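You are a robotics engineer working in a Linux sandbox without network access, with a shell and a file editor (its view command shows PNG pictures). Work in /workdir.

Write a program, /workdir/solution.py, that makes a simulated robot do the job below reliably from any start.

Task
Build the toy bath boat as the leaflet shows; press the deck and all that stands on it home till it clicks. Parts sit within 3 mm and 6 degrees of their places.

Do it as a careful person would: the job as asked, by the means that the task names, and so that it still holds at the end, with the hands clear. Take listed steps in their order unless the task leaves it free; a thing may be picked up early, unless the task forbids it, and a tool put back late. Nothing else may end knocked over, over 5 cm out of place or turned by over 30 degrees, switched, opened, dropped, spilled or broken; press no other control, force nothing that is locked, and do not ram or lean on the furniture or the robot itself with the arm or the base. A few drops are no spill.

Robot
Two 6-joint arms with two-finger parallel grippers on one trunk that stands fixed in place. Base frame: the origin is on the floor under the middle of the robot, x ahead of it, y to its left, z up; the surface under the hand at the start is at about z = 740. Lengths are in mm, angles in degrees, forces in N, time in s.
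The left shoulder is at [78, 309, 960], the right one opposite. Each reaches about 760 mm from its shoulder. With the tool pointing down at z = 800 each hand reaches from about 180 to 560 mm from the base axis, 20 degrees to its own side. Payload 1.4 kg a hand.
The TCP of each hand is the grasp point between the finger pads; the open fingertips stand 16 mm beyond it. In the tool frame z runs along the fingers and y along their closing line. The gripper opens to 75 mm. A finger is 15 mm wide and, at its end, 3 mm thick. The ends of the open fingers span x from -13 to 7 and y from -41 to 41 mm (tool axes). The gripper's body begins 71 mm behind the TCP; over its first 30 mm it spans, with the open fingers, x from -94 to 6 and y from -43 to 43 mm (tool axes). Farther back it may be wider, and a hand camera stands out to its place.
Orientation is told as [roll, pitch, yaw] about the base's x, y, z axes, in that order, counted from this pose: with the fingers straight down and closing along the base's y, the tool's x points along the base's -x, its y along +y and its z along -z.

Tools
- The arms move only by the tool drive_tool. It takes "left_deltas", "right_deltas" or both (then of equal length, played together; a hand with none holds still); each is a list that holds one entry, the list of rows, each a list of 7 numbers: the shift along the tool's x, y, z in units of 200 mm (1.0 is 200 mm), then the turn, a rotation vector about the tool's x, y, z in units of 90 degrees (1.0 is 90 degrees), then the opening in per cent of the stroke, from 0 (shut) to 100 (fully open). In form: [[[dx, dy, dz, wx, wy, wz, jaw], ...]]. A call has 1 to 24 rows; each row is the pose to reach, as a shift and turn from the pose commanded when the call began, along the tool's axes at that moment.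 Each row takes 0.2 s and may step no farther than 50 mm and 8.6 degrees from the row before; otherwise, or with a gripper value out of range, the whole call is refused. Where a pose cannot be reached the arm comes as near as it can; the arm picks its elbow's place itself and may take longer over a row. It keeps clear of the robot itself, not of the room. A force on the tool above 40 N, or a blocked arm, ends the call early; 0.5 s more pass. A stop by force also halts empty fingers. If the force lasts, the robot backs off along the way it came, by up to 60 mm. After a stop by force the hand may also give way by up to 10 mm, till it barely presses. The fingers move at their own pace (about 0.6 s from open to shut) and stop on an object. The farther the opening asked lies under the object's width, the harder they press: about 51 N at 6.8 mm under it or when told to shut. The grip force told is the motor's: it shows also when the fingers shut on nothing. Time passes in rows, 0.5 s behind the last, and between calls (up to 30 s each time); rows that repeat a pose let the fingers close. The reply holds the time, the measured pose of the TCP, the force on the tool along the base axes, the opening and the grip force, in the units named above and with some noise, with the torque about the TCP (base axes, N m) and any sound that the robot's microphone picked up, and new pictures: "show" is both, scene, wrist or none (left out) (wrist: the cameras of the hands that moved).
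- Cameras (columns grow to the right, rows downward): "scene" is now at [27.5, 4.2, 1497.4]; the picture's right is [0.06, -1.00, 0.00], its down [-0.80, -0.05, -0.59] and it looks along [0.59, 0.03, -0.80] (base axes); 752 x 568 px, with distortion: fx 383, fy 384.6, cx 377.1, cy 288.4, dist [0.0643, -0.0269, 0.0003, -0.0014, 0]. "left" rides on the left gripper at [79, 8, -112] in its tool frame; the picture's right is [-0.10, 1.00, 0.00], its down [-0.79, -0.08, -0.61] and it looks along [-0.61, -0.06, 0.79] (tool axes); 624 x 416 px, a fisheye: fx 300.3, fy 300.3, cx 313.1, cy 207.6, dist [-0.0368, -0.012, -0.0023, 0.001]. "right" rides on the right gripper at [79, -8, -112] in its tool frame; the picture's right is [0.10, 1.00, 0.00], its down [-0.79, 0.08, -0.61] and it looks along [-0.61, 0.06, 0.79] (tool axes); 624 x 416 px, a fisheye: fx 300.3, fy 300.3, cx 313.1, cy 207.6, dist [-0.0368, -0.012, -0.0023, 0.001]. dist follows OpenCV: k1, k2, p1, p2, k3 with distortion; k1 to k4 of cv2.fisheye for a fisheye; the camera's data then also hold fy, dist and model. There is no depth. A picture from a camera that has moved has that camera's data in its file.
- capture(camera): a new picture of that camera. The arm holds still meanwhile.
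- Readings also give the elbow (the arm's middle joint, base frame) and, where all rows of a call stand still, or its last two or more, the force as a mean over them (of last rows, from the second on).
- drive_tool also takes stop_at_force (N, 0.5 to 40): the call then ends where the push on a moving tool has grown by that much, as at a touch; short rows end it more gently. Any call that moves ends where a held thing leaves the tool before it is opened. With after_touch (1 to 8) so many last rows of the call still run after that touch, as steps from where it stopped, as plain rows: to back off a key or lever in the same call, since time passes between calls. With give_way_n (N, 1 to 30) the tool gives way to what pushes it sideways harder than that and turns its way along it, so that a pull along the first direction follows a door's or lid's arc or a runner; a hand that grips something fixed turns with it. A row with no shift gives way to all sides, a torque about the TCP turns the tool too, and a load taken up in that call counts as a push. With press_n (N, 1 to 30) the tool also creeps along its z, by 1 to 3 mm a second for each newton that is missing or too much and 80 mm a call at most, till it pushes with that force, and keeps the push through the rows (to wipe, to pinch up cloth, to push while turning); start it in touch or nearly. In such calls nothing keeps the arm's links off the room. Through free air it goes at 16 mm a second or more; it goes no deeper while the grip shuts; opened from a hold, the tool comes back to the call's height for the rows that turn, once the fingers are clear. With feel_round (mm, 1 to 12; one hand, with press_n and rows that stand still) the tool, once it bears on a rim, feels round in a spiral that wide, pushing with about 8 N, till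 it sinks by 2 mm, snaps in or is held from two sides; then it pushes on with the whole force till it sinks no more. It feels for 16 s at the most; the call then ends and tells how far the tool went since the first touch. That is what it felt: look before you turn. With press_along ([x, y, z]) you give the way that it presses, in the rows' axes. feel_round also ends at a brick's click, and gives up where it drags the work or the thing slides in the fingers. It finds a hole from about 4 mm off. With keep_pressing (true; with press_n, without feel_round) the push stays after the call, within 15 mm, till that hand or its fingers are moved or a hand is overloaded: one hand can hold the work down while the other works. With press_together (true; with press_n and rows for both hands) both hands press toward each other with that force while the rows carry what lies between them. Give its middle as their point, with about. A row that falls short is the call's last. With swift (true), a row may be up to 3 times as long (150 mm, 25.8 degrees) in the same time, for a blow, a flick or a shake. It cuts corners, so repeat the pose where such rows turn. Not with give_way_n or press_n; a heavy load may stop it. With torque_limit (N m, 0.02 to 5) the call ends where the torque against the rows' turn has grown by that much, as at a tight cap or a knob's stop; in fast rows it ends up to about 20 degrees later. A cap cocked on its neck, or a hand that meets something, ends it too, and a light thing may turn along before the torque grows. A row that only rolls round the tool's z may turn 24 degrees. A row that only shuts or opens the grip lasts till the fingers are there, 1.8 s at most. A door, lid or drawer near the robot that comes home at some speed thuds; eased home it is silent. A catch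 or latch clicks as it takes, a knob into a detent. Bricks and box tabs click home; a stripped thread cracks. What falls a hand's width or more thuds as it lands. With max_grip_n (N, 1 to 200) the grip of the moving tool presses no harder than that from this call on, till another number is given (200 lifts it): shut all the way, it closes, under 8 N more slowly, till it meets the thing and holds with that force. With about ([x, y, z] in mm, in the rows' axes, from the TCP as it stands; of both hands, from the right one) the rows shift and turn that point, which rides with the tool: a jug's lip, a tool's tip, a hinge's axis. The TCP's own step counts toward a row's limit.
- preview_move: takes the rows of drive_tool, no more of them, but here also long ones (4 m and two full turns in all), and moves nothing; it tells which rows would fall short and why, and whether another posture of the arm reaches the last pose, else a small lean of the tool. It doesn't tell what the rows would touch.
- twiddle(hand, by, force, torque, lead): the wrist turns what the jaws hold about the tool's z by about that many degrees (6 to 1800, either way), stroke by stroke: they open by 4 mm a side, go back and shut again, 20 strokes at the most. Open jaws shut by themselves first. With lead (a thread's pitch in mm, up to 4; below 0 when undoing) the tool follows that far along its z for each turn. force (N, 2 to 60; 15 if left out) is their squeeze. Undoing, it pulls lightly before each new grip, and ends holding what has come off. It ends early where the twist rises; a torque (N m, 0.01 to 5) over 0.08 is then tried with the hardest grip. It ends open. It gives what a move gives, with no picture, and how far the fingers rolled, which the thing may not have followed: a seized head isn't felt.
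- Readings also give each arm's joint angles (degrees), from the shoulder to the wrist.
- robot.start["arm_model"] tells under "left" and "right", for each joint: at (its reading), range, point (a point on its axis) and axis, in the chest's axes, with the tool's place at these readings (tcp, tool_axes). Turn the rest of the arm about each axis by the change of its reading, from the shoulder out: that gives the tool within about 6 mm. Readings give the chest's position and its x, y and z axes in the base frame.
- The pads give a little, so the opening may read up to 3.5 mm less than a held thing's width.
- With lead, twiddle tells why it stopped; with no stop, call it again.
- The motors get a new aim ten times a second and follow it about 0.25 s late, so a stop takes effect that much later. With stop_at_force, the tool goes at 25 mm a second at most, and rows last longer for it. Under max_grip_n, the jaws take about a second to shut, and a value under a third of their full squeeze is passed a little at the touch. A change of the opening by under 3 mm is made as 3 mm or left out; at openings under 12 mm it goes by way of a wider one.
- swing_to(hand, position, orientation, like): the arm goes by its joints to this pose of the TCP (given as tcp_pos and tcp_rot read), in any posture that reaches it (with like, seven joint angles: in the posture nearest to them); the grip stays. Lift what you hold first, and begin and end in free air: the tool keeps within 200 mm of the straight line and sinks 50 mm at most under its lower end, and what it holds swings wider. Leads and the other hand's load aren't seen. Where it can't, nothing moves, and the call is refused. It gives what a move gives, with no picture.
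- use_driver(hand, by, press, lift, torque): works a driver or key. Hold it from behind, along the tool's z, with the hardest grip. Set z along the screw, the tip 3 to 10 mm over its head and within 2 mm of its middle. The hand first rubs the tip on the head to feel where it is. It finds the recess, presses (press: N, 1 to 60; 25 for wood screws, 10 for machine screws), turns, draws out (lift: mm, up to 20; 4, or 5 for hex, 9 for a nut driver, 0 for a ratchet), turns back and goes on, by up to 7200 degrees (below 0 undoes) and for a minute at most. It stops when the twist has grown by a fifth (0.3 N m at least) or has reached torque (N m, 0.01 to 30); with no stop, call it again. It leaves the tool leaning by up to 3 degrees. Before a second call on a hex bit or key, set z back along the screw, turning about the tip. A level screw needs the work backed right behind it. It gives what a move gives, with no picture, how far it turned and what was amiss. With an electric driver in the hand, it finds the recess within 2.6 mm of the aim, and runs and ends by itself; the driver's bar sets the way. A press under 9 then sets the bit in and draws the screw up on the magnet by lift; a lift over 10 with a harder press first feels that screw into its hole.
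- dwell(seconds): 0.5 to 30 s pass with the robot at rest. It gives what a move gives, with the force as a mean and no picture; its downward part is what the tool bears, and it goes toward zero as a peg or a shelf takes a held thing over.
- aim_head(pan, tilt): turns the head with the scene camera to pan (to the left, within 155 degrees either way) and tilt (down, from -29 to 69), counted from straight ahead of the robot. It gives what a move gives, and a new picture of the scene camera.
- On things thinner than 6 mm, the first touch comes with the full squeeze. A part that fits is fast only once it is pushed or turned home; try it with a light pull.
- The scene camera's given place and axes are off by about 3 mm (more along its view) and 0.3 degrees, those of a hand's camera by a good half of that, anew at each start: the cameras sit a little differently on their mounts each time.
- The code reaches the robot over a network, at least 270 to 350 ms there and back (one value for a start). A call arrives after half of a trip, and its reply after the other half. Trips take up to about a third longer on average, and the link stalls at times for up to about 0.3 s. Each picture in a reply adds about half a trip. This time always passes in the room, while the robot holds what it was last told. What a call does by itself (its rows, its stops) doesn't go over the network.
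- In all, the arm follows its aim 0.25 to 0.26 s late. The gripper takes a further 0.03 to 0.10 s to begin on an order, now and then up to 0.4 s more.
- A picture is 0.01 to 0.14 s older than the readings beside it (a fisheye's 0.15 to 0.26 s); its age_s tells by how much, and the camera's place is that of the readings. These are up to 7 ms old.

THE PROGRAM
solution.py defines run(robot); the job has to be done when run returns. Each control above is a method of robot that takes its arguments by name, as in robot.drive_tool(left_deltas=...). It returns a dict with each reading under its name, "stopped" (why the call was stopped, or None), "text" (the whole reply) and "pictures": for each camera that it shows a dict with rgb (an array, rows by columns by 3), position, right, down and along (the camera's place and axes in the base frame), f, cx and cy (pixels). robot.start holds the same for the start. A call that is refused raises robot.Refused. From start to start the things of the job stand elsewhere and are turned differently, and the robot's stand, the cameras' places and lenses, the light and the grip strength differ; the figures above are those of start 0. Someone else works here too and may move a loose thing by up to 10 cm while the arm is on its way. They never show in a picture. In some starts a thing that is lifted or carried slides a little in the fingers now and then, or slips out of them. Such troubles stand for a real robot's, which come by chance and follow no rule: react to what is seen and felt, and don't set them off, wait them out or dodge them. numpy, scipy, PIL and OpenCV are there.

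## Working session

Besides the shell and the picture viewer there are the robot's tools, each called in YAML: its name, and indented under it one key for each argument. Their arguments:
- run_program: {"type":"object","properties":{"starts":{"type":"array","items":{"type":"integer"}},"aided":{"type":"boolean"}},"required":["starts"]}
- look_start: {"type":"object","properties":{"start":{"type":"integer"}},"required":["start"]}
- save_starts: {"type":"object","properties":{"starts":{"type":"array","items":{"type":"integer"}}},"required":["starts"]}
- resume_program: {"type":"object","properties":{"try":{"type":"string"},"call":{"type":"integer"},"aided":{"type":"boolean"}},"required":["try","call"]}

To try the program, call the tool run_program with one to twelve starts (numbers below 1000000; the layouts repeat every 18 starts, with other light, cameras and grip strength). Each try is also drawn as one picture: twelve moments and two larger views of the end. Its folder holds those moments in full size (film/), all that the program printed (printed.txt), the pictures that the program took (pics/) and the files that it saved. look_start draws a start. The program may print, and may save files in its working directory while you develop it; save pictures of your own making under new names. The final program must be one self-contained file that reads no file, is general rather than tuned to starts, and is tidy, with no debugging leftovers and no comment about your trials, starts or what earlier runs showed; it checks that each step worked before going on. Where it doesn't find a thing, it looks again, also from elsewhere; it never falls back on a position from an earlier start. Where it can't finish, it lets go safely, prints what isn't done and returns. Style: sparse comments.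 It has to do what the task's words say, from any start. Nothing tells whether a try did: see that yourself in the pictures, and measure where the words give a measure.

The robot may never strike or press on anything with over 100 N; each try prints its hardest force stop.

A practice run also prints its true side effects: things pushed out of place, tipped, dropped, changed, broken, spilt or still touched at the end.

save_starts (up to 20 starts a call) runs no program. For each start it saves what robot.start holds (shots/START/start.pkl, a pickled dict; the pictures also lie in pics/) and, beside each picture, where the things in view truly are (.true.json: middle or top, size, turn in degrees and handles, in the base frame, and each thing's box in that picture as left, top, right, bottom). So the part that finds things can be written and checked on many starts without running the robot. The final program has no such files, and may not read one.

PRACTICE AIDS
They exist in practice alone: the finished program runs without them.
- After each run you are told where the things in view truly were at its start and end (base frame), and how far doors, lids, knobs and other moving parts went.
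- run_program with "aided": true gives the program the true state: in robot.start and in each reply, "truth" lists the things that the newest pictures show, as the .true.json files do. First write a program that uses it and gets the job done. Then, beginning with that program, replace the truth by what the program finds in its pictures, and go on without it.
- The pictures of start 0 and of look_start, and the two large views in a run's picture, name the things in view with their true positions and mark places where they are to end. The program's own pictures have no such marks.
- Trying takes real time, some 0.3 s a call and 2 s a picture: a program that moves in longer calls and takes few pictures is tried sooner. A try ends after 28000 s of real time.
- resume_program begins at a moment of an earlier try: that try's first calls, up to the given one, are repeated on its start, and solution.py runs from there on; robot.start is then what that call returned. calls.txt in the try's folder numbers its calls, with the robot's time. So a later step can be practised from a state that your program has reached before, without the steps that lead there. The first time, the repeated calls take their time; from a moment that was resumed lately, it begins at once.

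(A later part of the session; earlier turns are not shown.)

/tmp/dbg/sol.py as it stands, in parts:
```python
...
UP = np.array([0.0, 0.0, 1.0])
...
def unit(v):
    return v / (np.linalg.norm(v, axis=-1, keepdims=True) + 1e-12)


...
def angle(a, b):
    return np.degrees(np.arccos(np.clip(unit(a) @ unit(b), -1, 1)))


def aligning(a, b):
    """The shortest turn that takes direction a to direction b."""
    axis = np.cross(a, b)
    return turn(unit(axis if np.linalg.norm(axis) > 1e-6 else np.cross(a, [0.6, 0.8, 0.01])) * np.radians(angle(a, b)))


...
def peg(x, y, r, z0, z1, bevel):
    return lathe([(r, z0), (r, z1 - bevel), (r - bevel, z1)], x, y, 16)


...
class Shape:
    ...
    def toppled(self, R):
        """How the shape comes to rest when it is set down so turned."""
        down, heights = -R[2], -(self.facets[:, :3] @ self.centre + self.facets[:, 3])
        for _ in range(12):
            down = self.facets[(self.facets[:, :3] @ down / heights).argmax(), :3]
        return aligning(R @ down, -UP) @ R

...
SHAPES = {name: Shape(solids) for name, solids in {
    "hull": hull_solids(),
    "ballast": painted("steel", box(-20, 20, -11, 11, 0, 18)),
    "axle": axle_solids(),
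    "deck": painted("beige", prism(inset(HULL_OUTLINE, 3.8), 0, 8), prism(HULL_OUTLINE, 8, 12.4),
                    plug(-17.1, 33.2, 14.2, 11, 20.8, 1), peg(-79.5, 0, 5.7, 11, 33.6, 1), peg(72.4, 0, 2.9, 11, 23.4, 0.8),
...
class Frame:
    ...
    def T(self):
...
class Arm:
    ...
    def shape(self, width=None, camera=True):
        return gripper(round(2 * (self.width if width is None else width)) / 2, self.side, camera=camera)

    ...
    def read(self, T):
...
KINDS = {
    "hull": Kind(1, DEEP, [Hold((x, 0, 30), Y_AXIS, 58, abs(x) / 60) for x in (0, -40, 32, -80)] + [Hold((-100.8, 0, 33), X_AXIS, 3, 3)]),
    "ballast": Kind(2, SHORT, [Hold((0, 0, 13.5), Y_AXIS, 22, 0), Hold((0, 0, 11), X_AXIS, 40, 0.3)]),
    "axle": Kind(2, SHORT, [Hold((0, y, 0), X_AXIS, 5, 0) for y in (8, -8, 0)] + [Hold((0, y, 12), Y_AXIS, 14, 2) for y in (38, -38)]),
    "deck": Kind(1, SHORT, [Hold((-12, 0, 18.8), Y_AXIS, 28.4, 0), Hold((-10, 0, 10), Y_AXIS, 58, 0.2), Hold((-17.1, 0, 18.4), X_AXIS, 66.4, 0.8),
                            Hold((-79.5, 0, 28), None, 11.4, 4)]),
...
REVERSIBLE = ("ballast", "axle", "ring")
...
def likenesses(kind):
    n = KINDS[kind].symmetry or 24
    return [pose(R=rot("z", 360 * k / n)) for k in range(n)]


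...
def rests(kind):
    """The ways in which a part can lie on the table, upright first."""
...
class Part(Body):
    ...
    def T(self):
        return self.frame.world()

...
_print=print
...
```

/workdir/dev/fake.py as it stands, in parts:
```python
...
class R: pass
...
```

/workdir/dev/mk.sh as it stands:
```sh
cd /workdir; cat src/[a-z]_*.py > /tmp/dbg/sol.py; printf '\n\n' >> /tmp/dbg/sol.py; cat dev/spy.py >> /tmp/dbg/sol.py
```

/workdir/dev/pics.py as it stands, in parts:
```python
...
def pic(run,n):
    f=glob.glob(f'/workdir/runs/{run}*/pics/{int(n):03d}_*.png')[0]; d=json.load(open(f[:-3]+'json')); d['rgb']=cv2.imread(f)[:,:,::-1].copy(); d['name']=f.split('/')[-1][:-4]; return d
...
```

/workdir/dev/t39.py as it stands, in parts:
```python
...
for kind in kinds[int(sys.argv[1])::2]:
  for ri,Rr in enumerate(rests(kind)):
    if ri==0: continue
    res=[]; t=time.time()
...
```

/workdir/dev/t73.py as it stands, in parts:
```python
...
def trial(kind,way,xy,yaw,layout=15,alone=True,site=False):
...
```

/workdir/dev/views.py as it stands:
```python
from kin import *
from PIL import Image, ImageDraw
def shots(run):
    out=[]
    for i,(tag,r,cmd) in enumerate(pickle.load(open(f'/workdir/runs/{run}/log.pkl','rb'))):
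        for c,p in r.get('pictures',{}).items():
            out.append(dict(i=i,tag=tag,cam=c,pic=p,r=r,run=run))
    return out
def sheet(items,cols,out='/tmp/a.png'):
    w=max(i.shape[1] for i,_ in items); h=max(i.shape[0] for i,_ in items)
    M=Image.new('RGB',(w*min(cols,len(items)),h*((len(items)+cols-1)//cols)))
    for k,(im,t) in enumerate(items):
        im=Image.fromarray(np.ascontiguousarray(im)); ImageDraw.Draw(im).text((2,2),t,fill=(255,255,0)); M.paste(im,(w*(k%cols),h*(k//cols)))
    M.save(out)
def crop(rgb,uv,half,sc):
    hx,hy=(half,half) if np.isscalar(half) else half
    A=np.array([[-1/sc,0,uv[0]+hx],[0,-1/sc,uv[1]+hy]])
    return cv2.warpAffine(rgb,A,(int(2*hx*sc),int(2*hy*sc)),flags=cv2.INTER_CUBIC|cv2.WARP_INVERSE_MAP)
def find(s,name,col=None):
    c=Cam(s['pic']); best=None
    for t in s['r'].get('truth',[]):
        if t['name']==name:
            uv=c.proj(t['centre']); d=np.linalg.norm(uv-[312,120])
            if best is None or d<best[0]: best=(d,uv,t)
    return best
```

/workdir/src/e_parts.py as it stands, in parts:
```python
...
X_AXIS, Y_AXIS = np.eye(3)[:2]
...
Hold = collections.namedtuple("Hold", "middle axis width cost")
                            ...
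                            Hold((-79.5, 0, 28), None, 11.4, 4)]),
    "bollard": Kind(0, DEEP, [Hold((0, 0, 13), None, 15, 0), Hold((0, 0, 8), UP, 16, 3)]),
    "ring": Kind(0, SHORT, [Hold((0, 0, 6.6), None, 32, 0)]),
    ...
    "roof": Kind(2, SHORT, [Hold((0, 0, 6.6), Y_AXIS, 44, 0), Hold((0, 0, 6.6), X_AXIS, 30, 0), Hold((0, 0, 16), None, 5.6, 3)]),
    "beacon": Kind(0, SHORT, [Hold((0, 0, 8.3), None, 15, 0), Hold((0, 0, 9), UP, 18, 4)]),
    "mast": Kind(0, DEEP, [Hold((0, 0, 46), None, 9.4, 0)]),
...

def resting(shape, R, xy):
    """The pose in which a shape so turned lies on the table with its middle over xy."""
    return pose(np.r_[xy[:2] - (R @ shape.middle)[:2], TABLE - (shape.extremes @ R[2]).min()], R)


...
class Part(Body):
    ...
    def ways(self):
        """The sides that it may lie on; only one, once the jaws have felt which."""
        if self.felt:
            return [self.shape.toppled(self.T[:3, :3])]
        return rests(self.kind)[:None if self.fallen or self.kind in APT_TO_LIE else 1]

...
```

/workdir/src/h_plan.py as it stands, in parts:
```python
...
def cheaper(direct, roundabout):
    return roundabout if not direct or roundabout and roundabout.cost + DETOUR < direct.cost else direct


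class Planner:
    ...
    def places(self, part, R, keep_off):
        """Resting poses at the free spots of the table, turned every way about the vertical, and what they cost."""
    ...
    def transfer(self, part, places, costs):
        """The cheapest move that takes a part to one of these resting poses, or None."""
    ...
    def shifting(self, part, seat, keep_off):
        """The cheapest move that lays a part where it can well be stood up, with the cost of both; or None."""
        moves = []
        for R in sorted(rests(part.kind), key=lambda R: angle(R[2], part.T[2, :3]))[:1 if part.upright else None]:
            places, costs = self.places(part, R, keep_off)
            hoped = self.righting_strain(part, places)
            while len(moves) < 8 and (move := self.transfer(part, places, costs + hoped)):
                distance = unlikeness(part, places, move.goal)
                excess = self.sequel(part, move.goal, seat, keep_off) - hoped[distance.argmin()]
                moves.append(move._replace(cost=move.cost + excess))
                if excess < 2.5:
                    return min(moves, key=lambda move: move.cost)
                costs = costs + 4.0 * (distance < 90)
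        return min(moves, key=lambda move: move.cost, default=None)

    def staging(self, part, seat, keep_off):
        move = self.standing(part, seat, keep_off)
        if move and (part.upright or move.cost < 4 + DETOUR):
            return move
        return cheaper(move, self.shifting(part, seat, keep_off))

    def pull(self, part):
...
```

```bash
cd /workdir && cat src/b_shapes.py | sed -n 60,216p; cat dev/pics.py; cat dev/calls.py; ls runs/055_start54 runs/055_start54/ov | head -30
```

```text
            middle = (points.min(0) + points.max(0)) / 2
            self.balls.append(np.r_[middle, np.linalg.norm(points - middle, axis=1).max()])
            for f, (corners, neighbours) in enumerate(zip(hull.simplices, hull.neighbors)):
                for k, g in enumerate(neighbours):
                    i, j = np.delete(corners, k)
                    if g > f and eq[f, :3] @ eq[g, :3] < 0.9995:
                        n = max(1, int(round(np.linalg.norm(points[i] - points[j]) / step)))
                        rows += [(first + i, first + j, (m + 0.5) / n, *eq[f, :3], *eq[g, :3]) for m in range(n)]
            first += len(points)
        rows = np.array(rows)
        self.balls = np.array(self.balls)
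        self.corners = np.concatenate([points for points, _ in solids])
        self.paints = np.array([PAINTS.index(paint) for _, paint in solids])
        a, b = self.corners[rows[:, :2].astype(int).T]
        self.points, self.tangents = a + (b - a) * rows[:, 2:3], unit(b - a)
        self.faces = rows[:, 3:].reshape(-1, 2, 3)
        self.sharp = (self.faces[:, 0] * self.faces[:, 1]).sum(1) < 0.4
        self.low, self.high = self.corners.min(0), self.corners.max(0)
        self.middle = (self.low + self.high) / 2
        self.radius = np.linalg.norm(self.corners - self.middle, axis=1).max()
        self.boxes = [(points.min(0), points.max(0)) for points, _ in solids]
        self.centre = np.average(self.balls[:, :3], 0, volumes)
        wrapping = ConvexHull(self.corners)
        self.extremes, self.facets, self.area = self.corners[wrapping.vertices], wrapping.equations, wrapping.area / 4
        probes = np.r_[self.extremes, self.corners, self.points]
        self.probes = probes[np.unique(np.floor(probes / 2.5), axis=0, return_index=True)[1]]

    def cast(self, origin, rays):
        """Depth, paint and surface normal where each ray first meets the shape."""
        depth, paint, normal = np.full(len(rays), np.inf), np.zeros(len(rays), int), np.zeros((len(rays), 3))
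        to = self.middle - origin
        toward = np.flatnonzero(to @ to - np.maximum(rays @ to, 0) ** 2 < self.radius ** 2 + 0.1)
        to = self.balls[:, :3] - origin
        near = (to * to).sum(1) - np.maximum(rays[toward] @ to.T, 0) ** 2 < self.balls[:, 3] ** 2 + 0.1
        for index in np.flatnonzero(near.any(0)):
            which, planes = toward[near[:, index]], self.planes[index]
            rate = rays[which] @ planes[:, :3].T
            rate[rate == 0] = 1e-12
            t = -(planes[:, :3] @ origin + planes[:, 3]) / rate
            entries = np.where(rate < 0, t, -np.inf)
            face = entries.argmax(1)
            enter = entries[np.arange(len(which)), face]
            hit = (enter < np.where(rate > 0, t, np.inf).min(1)) & (enter > 0) & (enter < depth[which])
            which = which[hit]
            depth[which], paint[which], normal[which] = enter[hit], self.paints[index], planes[face[hit], :3]
        return depth, paint, normal

    def toppled(self, R):
        """How the shape comes to rest when it is set down so turned."""
        down, heights = -R[2], -(self.facets[:, :3] @ self.centre + self.facets[:, 3])
        for _ in range(12):
            down = self.facets[(self.facets[:, :3] @ down / heights).argmax(), :3]
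        return aligning(R @ down, -UP) @ R

    def distance(self, X, limit):
        """How far the nearest of the points is from the shape (below zero inside), up to the limit."""
        X = X[((X > self.low - limit) & (X < self.high + limit)).all(1)]
        for planes, (low, high) in zip(self.planes, self.boxes) if len(X) else ():
            near = X[((X > low - limit) & (X < high + limit)).all(1)]
            if len(near):
                limit = min(limit, (near @ planes[:, :3].T + planes[:, 3]).max(1).min())
        return limit


# Colours as seen when the table is scaled to (1, 1, 1).
COLOURS = {
    "table": (0.93, 0.93, 0.93), "red": (1.0, 0.32, 0.29), "beige": (1.25, 0.98, 0.58), "white": (1.42, 1.4, 1.37),
    "black": (0.36, 0.36, 0.34), "green": (0.31, 0.7, 0.38), "blue": (0.38, 0.6, 0.98), "yellow": (1.45, 1.18, 0.38),
    "orange": (1.25, 0.68, 0.35), "steel": (0.92, 0.92, 0.9), "wood": (1.1, 0.82, 0.55), "finger": (0.44, 0.43, 0.42),
    "glass": (0.3, 0.37, 0.5),
}
PAINTS = list(COLOURS)


def clearance(a, A, b, B, limit):
    """The gap between shape a at pose A and shape b at pose B, up to the limit."""
    T = inv(A) @ B
    if np.linalg.norm(apply(T, b.middle) - a.middle) > a.radius + b.radius + limit:
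        return limit
    return b.distance(apply(inv(T), a.probes), a.distance(apply(T, b.probes), limit))


def painted(paint, *solids):
    return [(points, paint) for points in solids]


HULL_OUTLINE = np.array([(-102.3, -19.8), (-94.4, -29), (43.2, -29), (78.5, -18.9), (103.4, 0),
                         (78.5, 18.9), (43.2, 29), (-94.4, 29), (-102.3, 19.8)])


def hull_solids():
    outer, inner = HULL_OUTLINE, inset(HULL_OUTLINE, 2.9)
    solids = [prism(outer, 0, 3)]
    solids += [prism([outer[i - 1], outer[i], inner[i], inner[i - 1]], 0, 40) for i in (0, 1, 3, 4, 5, 6, 8)]
    for s, aft, fore in ((-1, 1, 2), (1, 7, 6)):
        solids += [prism([outer[i], inner[i], (x, 26.1 * s), (x, 29 * s)], 0, 40) for i, x in ((aft, -17.9), (fore, -10.3))]
        solids += [box(-17.9, -10.3, 26.1 * s, 29 * s, 0, 26.1), box(7.2, 49.2, 11.9 * s, 14.4 * s, 0, 9.6),
                   box(28.2 + 21 * s, 28.2 + 23.5 * s, -14.4, 14.4, 0, 9.6)]
    return painted("red", *solids)


def axle_solids():
    solids = painted("steel", across(lathe([(2.5, -33), (2.5, 33)], sides=12)))
    for s in (-1, 1):
        solids += painted("green", across(lathe([(22, 36.9 * s), (22, 38.9 * s)])),
                          across(lathe([(8.7, 31 * s), (8.7, 44.8 * s)], sides=12)),
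                          *[box(-26.9, 26.9, 31 * s, 44.8 * s, -0.9, 0.9) @ rot("y", 22.5 + 45 * k).T for k in range(4)])
    return solids


def ring_solids():
    section = ((6.6, 1), (7.6, 0), (13.8, 0), (16, 2.2), (16, 6.8), (13.8, 9), (7.6, 9), (6.6, 8))
    return painted("orange", *[np.array([(r * np.cos(t), r * np.sin(t), z) for t in np.radians([a, a + 18]) for r, z in section])
                               for a in range(0, 360, 18)])


# Each part upright, its origin under its middle (the axle's on its axis), x toward the bow.
SHAPES = {name: Shape(solids) for name, solids in {
    "hull": hull_solids(),
    "ballast": painted("steel", box(-20, 20, -11, 11, 0, 18)),
    "axle": axle_solids(),
    "deck": painted("beige", prism(inset(HULL_OUTLINE, 3.8), 0, 8), prism(HULL_OUTLINE, 8, 12.4),
                    plug(-17.1, 33.2, 14.2, 11, 20.8, 1), peg(-79.5, 0, 5.7, 11, 33.6, 1), peg(72.4, 0, 2.9, 11, 23.4, 0.8),
                    peg(42.2, 16.1, 2.9, 11, 19.4, 0.8), peg(42.2, -16.1, 2.9, 11, 19.4, 0.8)),
    "bollard": painted("black", lathe([(6.3, 0), (6.3, 13)]), lathe([(7.5, 12), (7.5, 14.5), (5, 15.7), (2, 16)])),
    "ring": ring_solids(),
    "cabin": painted("white", soft_box(40, 20, 0, 27.9, 2.6, 1), peg(-28.2, 0, 4.9, 27, 36.1, 1),
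                     peg(-4.1, 0, 4.9, 27, 36.1, 1), plug(24.2, 7.9, 12.1, 27, 35.8, 1))
    + painted("glass", *[across(lathe([(4, -20.1), (4, 20.1)], x, 16.4, 16)) for x in (-27.2, -9.1, 9.1, 27.2)]),
    "stack": painted("yellow", lathe([(9, 0), (9, 29)])) + painted("black", lathe([(9, 29), (9, 40)])),
    "wheelhouse": painted("blue", soft_box(13, 18, 0, 25.5, 2.3, 1), plug(0, 7.5, 11.7, 24, 32, 1))
    + painted("glass", box(0, 13.1, -12.8, 12.8, 12.7, 21.3), box(-9, 9, -18.1, 18.1, 12.7, 21.3)),
    "roof": painted("red", soft_box(15, 22, 0, 10.4, 3.7, 1), peg(0, 0, 2.8, 9, 19, 0.8)),
    "beacon": painted("green", lathe([(7.5, 0)] + [(7.5 * np.cos(e), 10.5 + 7.5 * np.sin(e)) for e in np.radians(range(0, 81, 20))])),
    "mast": painted("white", lathe([(7, 0), (7, 16.9), (4.7, 19.9)]), lathe([(4.7, 5), (4.7, 80.2)]), peg(0, 0, 3.1, 79, 90, 0.8)),
    "pennant": painted("blue", lathe([(6, 0), (6, 19), (4, 21)]), across(prism([(-5, 1.5), (-5, 19.5), (-34.3, 10.6)], -0.8, 0.8))),
    "board": painted("wood", box(-70, 70, -27.8, 27.8, 0, 9.8), *[peg(x, 0, 2.9, 9, 20, 0.8) for x in (-43, 43)]),
}.items()}

FINGERTIP = 15.5
FINGER_SECTIONS = ((FINGERTIP, -5.9, 6.7, 2.8, 0.1), (-10.8, -27.7, 6.5, 7.6, 0.6),
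                   (-46.6, -65.3, 6.1, 23, 4.3), (-60.8, -65.3, 6.1, 26.3, 4.3))


@functools.lru_cache(maxsize=None)
def gripper(width, side, body=True, camera=True):
    """The gripper at an opening, in the tool's axes."""
    solids, h = [box(-9, 11.5, width / 2 - 34.6, width / 2 + 20, -72.8, -66.3)], width / 2
    for s in (-1, 1):
        cuts = [np.array([(back, s * (h + relief), z), (front, s * h, z), (front, s * (h + thick), z), (back, s * (h + relief + 3), z)])
                for z, back, front, thick, relief in FINGER_SECTIONS]
        solids += [np.concatenate(cuts[:2]), np.concatenate(cuts[1:])]
    if body:
        solids += [box(-96, 6, -44, 44, -86, -69), box(-97, -64, -h - 8, h + 8, -70, -46), lathe([(33, -210), (33, -85)], -44, 0, 12)]
    if camera:
        solids += [box(-15, 70, 0, 14, -124, -112), box(78, 96, -7, 23, -138, -112), box(62, 82, -7, 23, -130, -114)]
    return Shape(painted("finger", *[points * [1, side, 1] for points in solids]), 4.0 if body else 1.5)
import sys,glob,json,cv2,numpy as np
from views import sheet
def pic(run,n):
    f=glob.glob(f'/workdir/runs/{run}*/pics/{int(n):03d}_*.png')[0]; d=json.load(open(f[:-3]+'json')); d['rgb']=cv2.imread(f)[:,:,::-1].copy(); d['name']=f.split('/')[-1][:-4]; return d
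if __name__=='__main__':
    it=[(p['rgb'][::-1,::-1] if 'scene' not in p['name'] else p['rgb'][76:492,64:688],p['name']) for p in (pic(sys.argv[1],n) for n in sys.argv[2:])]
    sheet(it,3)
import sys,glob
run,a,b=sys.argv[1],int(sys.argv[2]),int(sys.argv[3])
d=glob.glob(f'/workdir/runs/{run}*')[0]
pics=sorted({(int(f.split('/')[-1].split('_')[0]),f.split('_')[-1][:-4]) for f in glob.glob(d+'/pics/*.png')})
pics=[p for p in pics if p[0]>0]
k=0;last=0;out=[]
for line in open(d+'/calls.txt'):
    w=line.split()
    if len(w)<4 or not w[0].isdigit(): continue
    n,t,name=int(w[0]),float(w[1]),w[3]
    tag=''
    if name in('capture','aim_head'):
        tag=f'[{pics[k][0]} {pics[k][1]}]';k+=1
    if a<=n<=b: out.append(f'{n}:{tag or name[:5]}{t-last:.1f}')
    last=t
print(' '.join(out))
runs/055_start54:
calls.txt
film
film.png
log.txt
ov
pics
printed.txt
solution.py
state

runs/055_start54/ov:
0008.jpg
0009.jpg
0011.jpg
0012.jpg
0015.jpg
0017.jpg
0019.jpg
0021.jpg
0024.jpg
0026.jpg
0029.jpg
0036.jpg
0040.jpg
0051.jpg
0053.jpg
0058.jpg
0074.jpg
0076.jpg
```

```bash
cd /workdir/dev && cat > t80.py <<'EOF'
from t73 import *
for kind in ('bollard','beacon','stack','roof','pennant','cabin','wheelhouse'):
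    solution._print(kind,[np.round(R[2],2).tolist() for R in rests(kind)])
k=len(rests('bollard'))-1
trial('bollard',k,(456,172),0)
trial('bollard',k,(483,227),0)
EOF
timeout 500 python t80.py; nproc
```

```text
bollard [[-0.0, -0.0, 1.0], [0.99, 0.13, 0.1], [0.0, 0.0, -1.0]]
beacon [[-0.0, -0.0, 1.0], [0.99, 0.13, -0.0], [0.0, 0.0, -1.0]]
stack [[-0.0, -0.0, 1.0], [0.99, 0.13, -0.0], [0.0, 0.0, -1.0]]
roof [[-0.0, -0.0, 1.0], [1.0, 0.0, -0.0], [0.0, 1.0, -0.0], [0.0, 0.0, -1.0]]
pennant [[-0.0, -0.0, 1.0], [-0.99, 0.13, -0.0], [0.15, 0.99, -0.0], [0.15, -0.99, -0.0], [0.0, 0.0, -1.0]]
cabin [[-0.0, -0.0, 1.0], [1.0, 0.0, -0.0], [-1.0, 0.0, 0.0], [0.0, 1.0, -0.0], [0.0, -1.0, 0.0], [-0.01, 0.0, -1.0]]
wheelhouse [[-0.0, -0.0, 1.0], [1.0, 0.0, -0.0], [-1.0, 0.0, 0.0], [0.0, 1.0, -0.0], [0.0, -1.0, 0.0], [0.0, 0.0, -1.0]]
bollard 2 (456, 172) r=416 0 FAIL 3s
bollard 2 (483, 227) r=429 0 FAIL 1s
2
```

```bash
cd /workdir/dev && cat ov.py; cat views.py | head -60; cat calls.py >/dev/null; python calls.py 055_start54 525 540
```

```text
import sys,cv2,numpy as np,glob
from views import sheet
run=glob.glob('/workdir/runs/'+sys.argv[1]+'*')[0]; box=eval(sys.argv[2]); it=[]
for n in sys.argv[3:]:
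    im=cv2.imread(f'{run}/ov/{int(n):04d}.jpg')[:,:,::-1]
    it.append((im[box[1]:box[3],box[0]:box[2]] if box else im,n))
sheet(it,max(1,min(len(it),1900//it[0][0].shape[1])))
from kin import *
from PIL import Image, ImageDraw
def shots(run):
    out=[]
    for i,(tag,r,cmd) in enumerate(pickle.load(open(f'/workdir/runs/{run}/log.pkl','rb'))):
        for c,p in r.get('pictures',{}).items():
            out.append(dict(i=i,tag=tag,cam=c,pic=p,r=r,run=run))
    return out
def sheet(items,cols,out='/tmp/a.png'):
    w=max(i.shape[1] for i,_ in items); h=max(i.shape[0] for i,_ in items)
    M=Image.new('RGB',(w*min(cols,len(items)),h*((len(items)+cols-1)//cols)))
    for k,(im,t) in enumerate(items):
        im=Image.fromarray(np.ascontiguousarray(im)); ImageDraw.Draw(im).text((2,2),t,fill=(255,255,0)); M.paste(im,(w*(k%cols),h*(k//cols)))
    M.save(out)
def crop(rgb,uv,half,sc):
    hx,hy=(half,half) if np.isscalar(half) else half
    A=np.array([[-1/sc,0,uv[0]+hx],[0,-1/sc,uv[1]+hy]])
    return cv2.warpAffine(rgb,A,(int(2*hx*sc),int(2*hy*sc)),flags=cv2.INTER_CUBIC|cv2.WARP_INVERSE_MAP)
def find(s,name,col=None):
    c=Cam(s['pic']); best=None
    for t in s['r'].get('truth',[]):
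        if t['name']==name:
            uv=c.proj(t['centre']); d=np.linalg.norm(uv-[312,120])
            if best is None or d<best[0]: best=(d,uv,t)
    return best
525:drive5.5 526:[574 scene]0.4 527:drive6.3 528:[576 left]0.4 529:drive4.8 530:drive5.6 531:[579 scene]0.3 532:drive6.3 533:[581 left]0.3 534:drive4.5 535:drive5.6 536:[584 scene]0.4 537:drive6.5 538:[586 left]0.3 539:drive4.8 540:drive5.6
```

```bash
cd /workdir/dev && cat > t81.py <<'EOF'
from pics import *
import sys
it=[]
for run,n in (('055_start54',581),):
    p=pic(run,n); it.append((cv2.resize(p['rgb'][::-1,::-1],None,fx=2,fy=2,interpolation=cv2.INTER_CUBIC),p['name']))
sheet(it,1)
EOF
python t81.py
```

```text
(no output)
```

View /tmp/a.png

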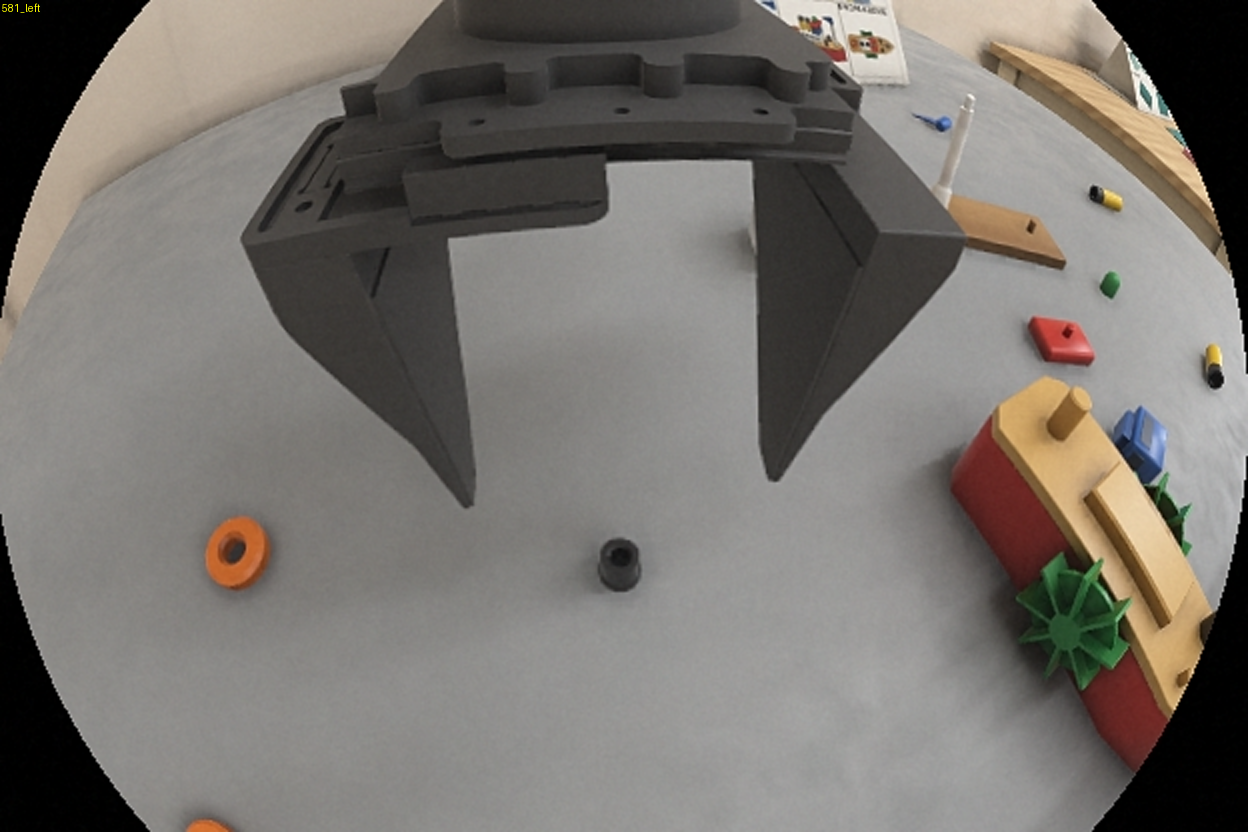

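```bash
cd /workdir && python - <<'EOF'
import re
p='src/e_parts.py'; s=open(p).read()
s=s.replace('''[Hold((0, 0, 13), None, 15, 0), Hold((0, 0, 8), UP, 16, 3)]''','''[Hold((0, 0, 13), None, 15, 0), Hold((0, 0, 4), None, 12.6, 2), Hold((0, 0, 8), UP, 16, 3)]''')
s=s.replace('''[Hold((0, 0, 8.3), None, 15, 0), Hold((0, 0, 9), UP, 18, 4)]''','''[Hold((0, 0, 8.3), None, 15, 0), Hold((0, 0, 4), None, 15, 2), Hold((0, 0, 9), UP, 18, 4)]''')
open(p,'w').write(s)
EOF
sh dev/mk.sh; cd dev; (timeout 560 python t39.py 0 > /tmp/t39_0.txt 2>&1 &  timeout 560 python t39.py 1 > /tmp/t39_1.txt 2>&1; wait); cat /tmp/t39_0.txt /tmp/t39_1.txt
```

```text
hull [ 1.  0. -0.] 50>40 | 40>40,35>55 | 30>60 1s
hull [-0. -1.  0.] FAIL | DRAG,FAIL | FAIL 27s
hull [ 0.  1. -0.] FAIL | DRAG,FAIL | FAIL 19s
hull [ 0.  0. -1.] 15>75,45>45 | 15>105p2,35>55 | 20>70,40>50 3s
axle [ 1.  0. -0.] 45>45 | 20>20,35>55 | 35>55 2s
axle [ 0.  1. -0.] FAIL | DRAG,DRAG,FAIL | FAIL 43s
bollard [1.  0.1 0.1] 49>35p4 | 26>26,29>55p4 | 29>55p4 10s
bollard [ 0.  0. -1.] FAIL | DRAG,DRAG,FAIL | FAIL 42s
cabin [ 1.  0. -0.] 55>35 | 25>25,35>55 | 40>50 12s
cabin [-1.  0.  0.] 0>0,45>45 | 55>35 | 45>45 3s
cabin [ 0.  1. -0.] 30>60p2 | 16>16p2,35>55p2 | 45>45p3 8s
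cabin [ 0. -1.  0.] 45>45p3 | 45>45p3 | 30>60p2 3s
cabin [-0.  0. -1.] 49>40,45>45 | 49>40,40>50 | 29>60,40>50 9s
wheelhouse [ 1.  0. -0.] 55>35p2 | 25>25,35>55p3 | 35>55p3 1s
wheelhouse [-1.  0.  0.] 0>0,55>35p2 | 55>35p2 | 55>35p2 1s
wheelhouse [ 0.  1. -0.] 35>55 | 25>25,35>55 | 55>35 1s
wheelhouse [ 0. -1.  0.] 35>55 | 55>35 | 35>55 0s
wheelhouse [ 0.  0. -1.] 55>35,35>55 | 55>35p4,35>55p3 | 35>55,35>55 1s
beacon [ 1.   0.1 -0. ] 50>32p2 | 25>25,30>52p4 | 30>52p4 20s
beacon [ 0.  0. -1.] FAIL | DRAG,DRAG,FAIL | FAIL 23s
pennant [-1.   0.1 -0. ] 3>3,50>32p2 | 50>32p2 | 50>32p2 3s
pennant [ 0.1  1.  -0. ] 4>4,53>33p5 | 26>26p2,36>53p6 | 1>1,36>53p6 6s
pennant [ 0.1 -1.  -0. ] 36>53p6 | 53>33p5 | 36>53p6 4s
pennant [ 0.  0. -1.] FAIL | DRAG,DRAG,FAIL | FAIL 20s
ballast [ 1.  0. -0.] 55>35p3 | 25>25,35>55 | 35>55 1s
ballast [ 0.  1. -0.] 30>52 | 25>25,30>52 | 50>32 1s
deck [ 1.  0. -0.] 65>25 | 70>70,40>50 | 40>50 6s
deck [-0. -1.  0.] 0>0p2,40>50p2 | 55>35p3 | 40>50p2 5s
deck [ 0.  1. -0.] 35>55p2 | 21>21p2,40>50p2 | 55>35p3 5s
deck [-0.1 -0.  -1. ] 24>70,40>50 | DRAG,9>85,45>45 | 24>70,45>45 32s
ring [ 1.   0.2 -0. ] 2>2,35>55p5 | 21>21,35>55p5 | 35>55p5 11s
stack [ 1.   0.1 -0. ] 45>45 | 25>25,30>60p2 | 30>60 11s
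stack [ 0.  0. -1.] 40>52p2,30>60 | DRAG,DRAG,FAIL | 60>30,45>45 60s
roof [ 1.  0. -0.] 0>0,35>55p5 | 25>25,35>55p5 | 35>55p5 8s
roof [ 0.  1. -0.] 36>55p2 | 25>25,35>55p2 | 0>0,35>55p2 6s
roof [ 0.  0. -1.] 50>40p3,35>55p2 | DRAG,DRAG,FAIL | 35>55p3,35>55p2 28s
mast [ 1.   0.1 -0. ] 42>50p2 | 28>28p2,27>65p3 | 27>65p3 4s
mast [ 0.  0. -1.] 40>50p5,27>65p3 | DRAG,DRAG,FAIL | 60>28p3,42>50p2 25s
```

```bash
cd /workdir && grep -n -A45 "DROPPED roof" runs/055_start87/log.txt | cut -c1-230; echo; grep -n -A14 "DROPPED beacon" runs/055_start60/log.txt | cut -c1-230
```

```text
781:DROPPED roof 1415 [631.4  31.8 868. ]
782-PRINT Setback: fake slip of roof
783-STEP roof call 1419 t 2647.6
784-  look 1420 scene hull=0.8 boll=0.1 boll=0.2 stac=0.4 
785-  found 1420 roof [702.    4.9 755. ] up [ 1. -0. -0.] support 0.96  true-est [ 3.  -1.9 -5. ] tilt 158 yaw -172.0/158
786-INSPECT roof call 1420 [702.    4.9 755. ]
787-  look 1422 hand  
788-  rivals roof ['0.17/1.00/0', '0.14/3.34/63']
789-  look 1426 hand  
790-  rivals roof ['0.24/1.74/0', '0.23/1.00/179']
791-PRINT Setback: the roof is not where it seemed
792-STEP roof call 1430 t 2686.6
793-  look 1431 scene hull=0.8 boll=0.1 boll=0.1 stac=0.4 
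794-  found 1431 roof [702.    4.9 755. ] up [ 1. -0. -0.] support 0.96  true-est [ 3.  -1.9 -5. ] tilt 158 yaw -172.0/155
795-INSPECT roof call 1431 [702.    4.9 755. ]
796-  look 1433 hand  
797-  rivals roof ['0.16/1.00/0', '0.15/3.00/61']
798-  look 1437 hand  
799-  found 1437 roof [728.6  16.8 749.5] up [0. 0. 1.] support 0.48  true-est [-23.6 -13.8   0.5] tilt 158 yaw -172.0/153
800-DRAG False roof call 1437 left at[728.6  16.8 749.5] tool[744.8   9.5 799.6] z-axis[ 0.9 -0.4 -0.3] q[ 27.  88.  38. -18.  94. -89.] stroke[-33.1  14.    0. ]
801-  look 1442 hand roof=0.0 
802-  look 1443 hand roof=0.0 
803-PRINT Setback: the roof is not where it was
804-STEP roof call 1446 t 2752.6
805-  look 1447 scene hull=0.8 boll=0.1 boll=0.1 stac=0.4 
806-INSPECT roof call 1447 [728.6  16.8 749.5]
807-  look 1449 hand  
808-  found 1449 roof [706.9   7.  749.5] up [ 0.  0. -1.] support 0.35  true-est [-1.9 -4.   0.5] tilt 158 yaw -172.0/93
809-DRAG False roof call 1449 left at[706.9   7.  749.5] tool[727.4  -1.8 802.4] z-axis[ 0.8 -0.4 -0.4] q[ 20.  82.  44. -12.  86.  88.] stroke[-32.8  14.9   0. ]
810-  look 1451 hand roof=0.0 
811-  look 1452 hand roof=0.0 
812-PRINT Setback: the roof is not where it was
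813-STEP roof call 1455 t 2790.8
814-  look 1456 scene hull=0.8 boll=0.1 boll=0.1 stac=0.4 roof=0.4 
815-INSPECT roof call 1456 [706.9   7.  749.5]
816-  look 1458 hand  
817-  look 1462 hand  
818-  found 1462 roof [703.2   3.9 749.5] up [-0.  0. -1.] support 0.32  true-est [ 1.8 -0.9  0.5] tilt 158 yaw -172.0/-34
819-DRAG False roof call 1462 left at[703.2   3.9 749.5] tool[723.6  -5.1 800.8] z-axis[ 0.8 -0.4 -0.4] q[ 20.  82.  46. -13.  86.  88.] stroke[-32.7  15.1   0. ]
820-  look 1467 hand roof=0.1 
821-  look 1468 hand roof=0.2 
822-PRINT Setback: the roof is not where it was
823-STEP roof call 1471 t 2853.1
824-  look 1472 scene hull=0.8 boll=0.1 boll=0.2 stac=0.5 
825-INSPECT roof call 1472 [703.2   3.9 749.5]
826-  look 1474 hand  

778:DROPPED beacon 1331 [ 269.9 -285.2  835.1]
779-PRINT Setback: fake slip of beacon
780-STEP beacon call 1334 t 2350.2
781-  look 1335 scene hull=0.8 boll=0.4 boll=0.5 stac=0.4 
782-  look 1337 hand  
783-  look 1339 hand  
784-  look 1341 hand  
785-  look 1345 hand  
786-  look 1347 hand  
787-  look 1349 hand hull=1.0 
788-  look 1352 hand hull=0.7 axle=0.5 boll=0.1 
789-  look 1354 hand  
790-  look 1356 hand  
791-  look 1358 hand  
792-  rivals beacon ['0.02/1.85/0', '0.01/1.00/60']
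```

```bash
cd /workdir/dev && cat > t82.py <<'EOF'
from t73 import *
rng=np.random.default_rng(0)
for kind in KINDS:
    if kind=='board': continue
    found=[]
    for _ in range(1500):
        R=SHAPES[kind].toppled(aligning(unit(rng.normal(size=3)),-UP))
        alike=[T[:3,:3]@R[2]*s for T in likenesses(kind) for s in ((1,-1) if kind in REVERSIBLE else (1,))]
        for f in found:
            if any(angle(up,f[0])<10 for up in alike): f[1]+=1; break
        else: found.append([R[2],1])
    def known(u): return min(angle(T[:3,:3]@u*s,R[2]) for R in rests(kind) for T in likenesses(kind) for s in ((1,-1) if kind in REVERSIBLE else (1,)))
    solution._print(kind,'; '.join(f"{np.round(u,2).tolist()} {n/15:.0f}% d{known(u):.0f}" for u,n in sorted(found,key=lambda f:-f[1])))
for y in (-278,-100,0,200):
    trial('beacon',1,(204,y),30); trial('beacon',0,(204,y),30)
EOF
timeout 550 python t82.py
```

```text
hull [-0.0, -0.0, 1.0] 36% d0; [0.0, -0.0, -1.0] 26% d0; [0.0, 1.0, 0.0] 19% d0; [0.0, -1.0, -0.0] 18% d0; [1.0, 0.0, -0.0] 1% d0
ballast [-0.0, -0.0, -1.0] 48% d0; [0.0, 1.0, -0.0] 40% d0; [1.0, -0.0, 0.0] 13% d0
axle [-0.71, 0.0, 0.71] 41% d45; [0.0, -0.0, -1.0] 20% d0; [1.0, 0.0, 0.0] 19% d0; [0.0, 1.0, -0.0] 13% d0; [-0.92, 0.0, 0.38] 4% d22; [-0.38, -0.0, 0.92] 4% d22
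deck [0.0, -0.0, 1.0] 50% d0; [-0.07, -0.36, -0.93] 20% d20; [-0.07, 0.36, -0.93] 20% d22; [-0.07, -0.01, -1.0] 5% d0; [-0.0, 1.0, 0.0] 3% d0; [-0.0, -1.0, 0.0] 3% d0; [1.0, 0.0, 0.0] 0% d0
bollard [-0.38, 0.92, 0.1] 71% d0; [0.0, -0.0, -1.0] 20% d0; [0.0, 0.0, 1.0] 9% d0
ring [0.0, -0.0, 1.0] 87% d0; [-0.89, -0.45, -0.0] 13% d3
cabin [-0.0, 0.0, 1.0] 28% d0; [0.0, 1.0, 0.0] 18% d0; [0.0, -1.0, 0.0] 16% d0; [-0.01, 0.0, -1.0] 14% d0; [-0.0, 0.74, -0.68] 5% d43; [0.0, -0.74, -0.68] 5% d43; [-1.0, -0.0, -0.0] 4% d0; [0.07, -0.47, -0.88] 3% d28; [0.07, 0.47, -0.88] 3% d28; [1.0, -0.0, 0.0] 3% d0; [-0.97, -0.0, -0.26] 0% d15; [0.97, -0.0, -0.26] 0% d15
stack [0.79, -0.61, 0.0] 92% d0; [-0.0, 0.0, -1.0] 5% d0; [0.0, -0.0, 1.0] 4% d0
wheelhouse [-1.0, -0.0, 0.0] 19% d0; [1.0, 0.0, -0.0] 19% d0; [0.0, -0.0, 1.0] 16% d0; [-0.0, 1.0, 0.0] 11% d0; [-0.0, -1.0, -0.0] 11% d0; [0.0, 0.0, -1.0] 6% d0; [0.79, 0.0, -0.62] 6% d38; [-0.79, -0.0, -0.62] 6% d38; [-0.0, -0.74, -0.67] 4% d42; [-0.0, 0.74, -0.67] 3% d42
roof [-0.0, -0.0, 1.0] 40% d0; [-0.63, 0.0, -0.77] 28% d39; [0.0, 0.45, -0.89] 17% d27; [1.0, 0.0, -0.0] 10% d0; [-0.0, -1.0, 0.0] 4% d0; [-0.22, 0.33, -0.92] 0% d23; [-0.22, -0.33, -0.92] 0% d23; [0.0, 0.0, -1.0] 0% d0
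beacon [-0.61, -0.79, 0.0] 75% d0; [-0.0, 0.0, 1.0] 12% d0; [-0.08, 0.64, -0.76] 8% d40; [-0.04, 0.34, -0.94] 5% d20; [0.0, -0.0, -1.0] 0% d0
mast [0.13, -0.99, -0.04] 99% d0; [-0.0, 0.0, 1.0] 1% d0; [0.0, 0.0, -1.0] 0% d0
pennant [0.15, -0.99, 0.0] 39% d0; [0.15, 0.99, -0.0] 37% d0; [0.0, 0.0, 1.0] 6% d0; [0.35, 0.05, 0.94] 3% d21; [0.32, 0.04, -0.95] 3% d19; [0.0, -0.0, -1.0] 3% d0; [-0.99, 0.13, -0.0] 2% d0; [-0.99, -0.13, -0.0] 2% d15; [0.35, -0.14, 0.93] 1% d22; [0.32, -0.24, -0.92] 1% d24; [0.35, 0.27, 0.9] 1% d26; [-0.7, -0.09, -0.7] 0% d45; [0.32, 0.24, -0.92] 0% d24; [-0.7, 0.09, -0.7] 0% d45
beacon 1 (204, -278) r=146 30 beac31>31p3 beac50>32p2 5s
beacon 0 (204, -278) r=146 30 beac30>30 0s
beacon 1 (204, -100) r=246 30 beac29>29p6 beac30>52p4 5s
beacon 0 (204, -100) r=246 30 beac30>30 0s
beacon 1 (204, 0) r=333 30 FAIL 2s
beacon 0 (204, 0) r=333 30 beac30>30p5 1s
beacon 1 (204, 200) r=175 30 beac31>31p3 beac50>32p2 4s
beacon 0 (204, 200) r=175 30 beac30>30 0s
```

```bash
cd /workdir && python - <<'EOF'
p='src/e_parts.py'; s=open(p).read()
old=s[s.index('@functools.lru_cache(maxsize=None)\ndef rests(kind):'):s.index('def resting(shape')]
new='''@functools.lru_cache(maxsize=None)
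def rests(kind, fallen=False):
    """The ways in which a part can lie on the table, upright first; after a fall it may also be propped on a peg."""
    found, sides = [], [s * axis for axis in (X_AXIS, Y_AXIS) for s in (-1, 1)]
    for down in [-UP] + sides + ([unit(UP + k * side) for k in (0.3, 1.0) for side in sides] if fallen else [UP]):
        R = SHAPES[kind].toppled(aligning(down, -UP))
        alike = [T[:3, :3] @ R[2] * s for T in likenesses(kind) for s in ((1, -1) if kind in REVERSIBLE else (1,))]
        if all(angle(up, other[2]) > 18 for up in alike for other in found):
            found.append(R)
    return found


'''
s=s.replace(old,new)
s=s.replace("return rests(self.kind)[:None if self.fallen","return rests(self.kind, self.fallen)[:None if self.fallen")
open(p,'w').write(s)
p='src/h_plan.py'; s=open(p).read()
old='''        moves = []
        for R in sorted(rests(part.kind), key=lambda R: angle(R[2], part.T[2, :3]))[:1 if part.upright else None]:
'''
new='''        moves, ways = [], sorted(rests(part.kind, part.fallen), key=lambda R: angle(R[2], part.T[2, :3]))
        if part.T[2, 2] < -0.5:
            ways = [R @ alike[:3, :3] for R in ways for alike in likenesses(part.kind)[::1 if KINDS[part.kind].symmetry else 3]]
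        for R in ways[:1 if part.upright else None]:
'''
assert old in s; s=s.replace(old,new)
old='''        return cheaper(move, self.shifting(part, seat, keep_off))
'''
new='''        move = cheaper(move, self.shifting(part, seat, keep_off))
        return move or self.transfer(part, *self.places(part, part.shape.toppled(part.T[:3, :3]), keep_off))
'''
assert old in s; s=s.replace(old,new)
open(p,'w').write(s)
EOF
sh dev/mk.sh; cd dev; cat > t83.py <<'EOF'
from t73 import *
for kind in KINDS:
    solution._print(kind,[np.round(R[2],2).tolist() for R in rests(kind)],'\n     F',[np.round(R[2],2).tolist() for R in rests(kind,True)])
EOF
python t83.py | sed 's/-0.0,/0,/g; s/0\.0,/0,/g; s/-0.0\]/0]/g'
sed -i 's/for ri,Rr in enumerate(rests(kind)):/for ri,Rr in enumerate(rests(kind,True)):/; s/    if ri==0: continue/    if ri==0 or (len(sys.argv)>2 and Rr[2,2]>-0.5): continue/' t39.py
(timeout 520 python t39.py 0 u > /tmp/t39_0.txt 2>&1 &  timeout 520 python t39.py 1 u > /tmp/t39_1.txt 2>&1; wait); cat /tmp/t39_0.txt /tmp/t39_1.txt
```

```text
hull [[0, 0, 1.0], [1.0, 0, 0], [0, -1.0, 0.0], [0, 1.0, 0], [0, 0, -1.0]] 
     F [[0, 0, 1.0], [1.0, 0, 0], [0, -1.0, 0.0], [0, 1.0, 0], [0, 0, -1.0]]
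ballast [[0, 0, 1.0], [1.0, 0, 0], [0, 1.0, 0]] 
     F [[0, 0, 1.0], [1.0, 0, 0], [0, 1.0, 0]]
axle [[0, 0, 1.0], [1.0, 0, 0], [0, 1.0, 0]] 
     F [[0, 0, 1.0], [1.0, 0, 0], [0, 1.0, 0], [0.71, 0, -0.71]]
deck [[0, 0, 1.0], [1.0, 0, 0], [0, -1.0, 0.0], [0, 1.0, 0], [-0.07, -0.01, -1.0]] 
     F [[0, 0, 1.0], [1.0, 0, 0], [0, -1.0, 0.0], [0, 1.0, 0], [-0.07, 0.01, -1.0], [-0.07, 0.36, -0.93], [-0.07, -0.36, -0.93]]
bollard [[0, 0, 1.0], [0.99, 0.13, 0.1], [0, 0, -1.0]] 
     F [[0, 0, 1.0], [0.99, 0.13, 0.1], [0, 0, -1.0]]
ring [[0, 0, 1.0], [0.99, 0.16, 0]] 
     F [[0, 0, 1.0], [0.99, 0.16, 0]]
cabin [[0, 0, 1.0], [1.0, 0, 0], [-1.0, 0, 0.0], [0, 1.0, 0], [0, -1.0, 0.0], [-0.01, 0, -1.0]] 
     F [[0, 0, 1.0], [1.0, 0, 0], [-1.0, 0, 0.0], [0, 1.0, 0], [0, -1.0, 0.0], [-0.01, 0, -1.0], [0, 0.74, -0.68], [0, -0.74, -0.68]]
stack [[0, 0, 1.0], [0.99, 0.13, 0], [0, 0, -1.0]] 
     F [[0, 0, 1.0], [0.99, 0.13, 0], [0, 0, -1.0]]
wheelhouse [[0, 0, 1.0], [1.0, 0, 0], [-1.0, 0, 0.0], [0, 1.0, 0], [0, -1.0, 0.0], [0, 0, -1.0]] 
     F [[0, 0, 1.0], [1.0, 0, 0], [-1.0, 0, 0.0], [0, 1.0, 0], [0, -1.0, 0.0], [0, 0, -1.0], [0.79, 0, -0.62], [-0.79, 0, -0.62], [0, 0.74, -0.67], [0, -0.74, -0.67]]
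roof [[0, 0, 1.0], [1.0, 0, 0], [0, 1.0, 0], [0, 0, -1.0]] 
     F [[0, 0, 1.0], [1.0, 0, 0], [0, 1.0, 0], [0.63, 0, -0.77], [0, 0.45, -0.89]]
beacon [[0, 0, 1.0], [0.99, 0.13, 0], [0, 0, -1.0]] 
     F [[0, 0, 1.0], [0.99, 0.13, 0], [0.34, -0.04, -0.94]]
mast [[0, 0, 1.0], [0.99, 0.13, -0.04], [0, 0, -1.0]] 
     F [[0, 0, 1.0], [0.99, 0.13, -0.04]]
pennant [[0, 0, 1.0], [0.35, 0, 0.94], [-0.99, 0.13, 0], [0.15, 0.99, 0], [0.15, -0.99, 0], [0, 0, -1.0]] 
     F [[0, 0, 1.0], [0.35, 0, 0.94], [-0.99, 0.13, 0], [0.15, 0.99, 0], [0.15, -0.99, 0], [0.32, 0, -0.95], [0, 0, -1.0], [-0.7, 0.09, -0.7]]
board [[0, 0, 1.0], [1.0, 0, 0], [0, 1.0, 0], [0, 0, -1.0]] 
     F [[0, 0, 1.0], [1.0, 0, 0], [0, 1.0, 0], [0, 0, -1.0], [0, 0.37, -0.93]]
hull [-0.  0. -1.] 35>55,40>50 | 15>105p2,35>55 | 30>60,35>55 2s
axle [ 0.7  0.  -0.7] 35>35p3,20>20p2,0>0p2,0>0p2,0>0p2,0>0p2,5>5p2,0>0p2,0>0p2,LOOP | 10>10p2,0>0p2,0>0p2,0>0p2,0>0p2,0>0p2,0>0p2,0>0p2,0>0p2,LOOP | 0>0p2,0>0p2,0>0p2,0>0p2,0>0p2,0>0p2,0>0p2,0>0p2,0>0p2,LOOP 14s
bollard [-0.  0. -1.] 0>0,0>0,0>0,0>0,0>0,0>0,0>0,0>0,0>0,LOOP | 20>20,0>0,0>0,0>0,0>0,0>0,0>0,0>0,0>0,LOOP | 0>0,0>0,0>0,0>0,0>0,0>0,0>0,0>0,0>0,LOOP 400s
cabin [-0.  0. -1.] 46>45,40>50 | 49>40,40>50 | 44>45,45>45 6s
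cabin [ 0.   0.7 -0.7] FAIL | DRAG,DRAG,FAIL | FAIL 50s
cabin [ 0.  -0.7 -0.7] FAIL | DRAG,DRAG,FAIL | FAIL 48s
deck [-0.1  0.  -1. ] 39>55,45>45 | 26>26,24>70,40>50 | 29>65,40>50 16s
deck [-0.1  0.4 -0.9] 23>85,45>45 | 52>45p2,40>50 | 25>80,40>50 16s
deck [-0.1 -0.4 -0.9] 23>85,45>45 | 57>40p2,40>50 | 25>80,40>50 19s
stack [-0.  0. -1.] 60>30,45>45 | 65>29p5,45>45 | 40>50,30>60 59s
roof [ 0.6  0.  -0.8] 26>25,35>55p5 | 24>24,6>45,35>55p5 | 6>45,35>55p5 24s
roof [ 0.   0.5 -0.9] 23>40,35>55p2 | 22>22,8>55,35>55p2 | 28>35,35>55p2 18s
```

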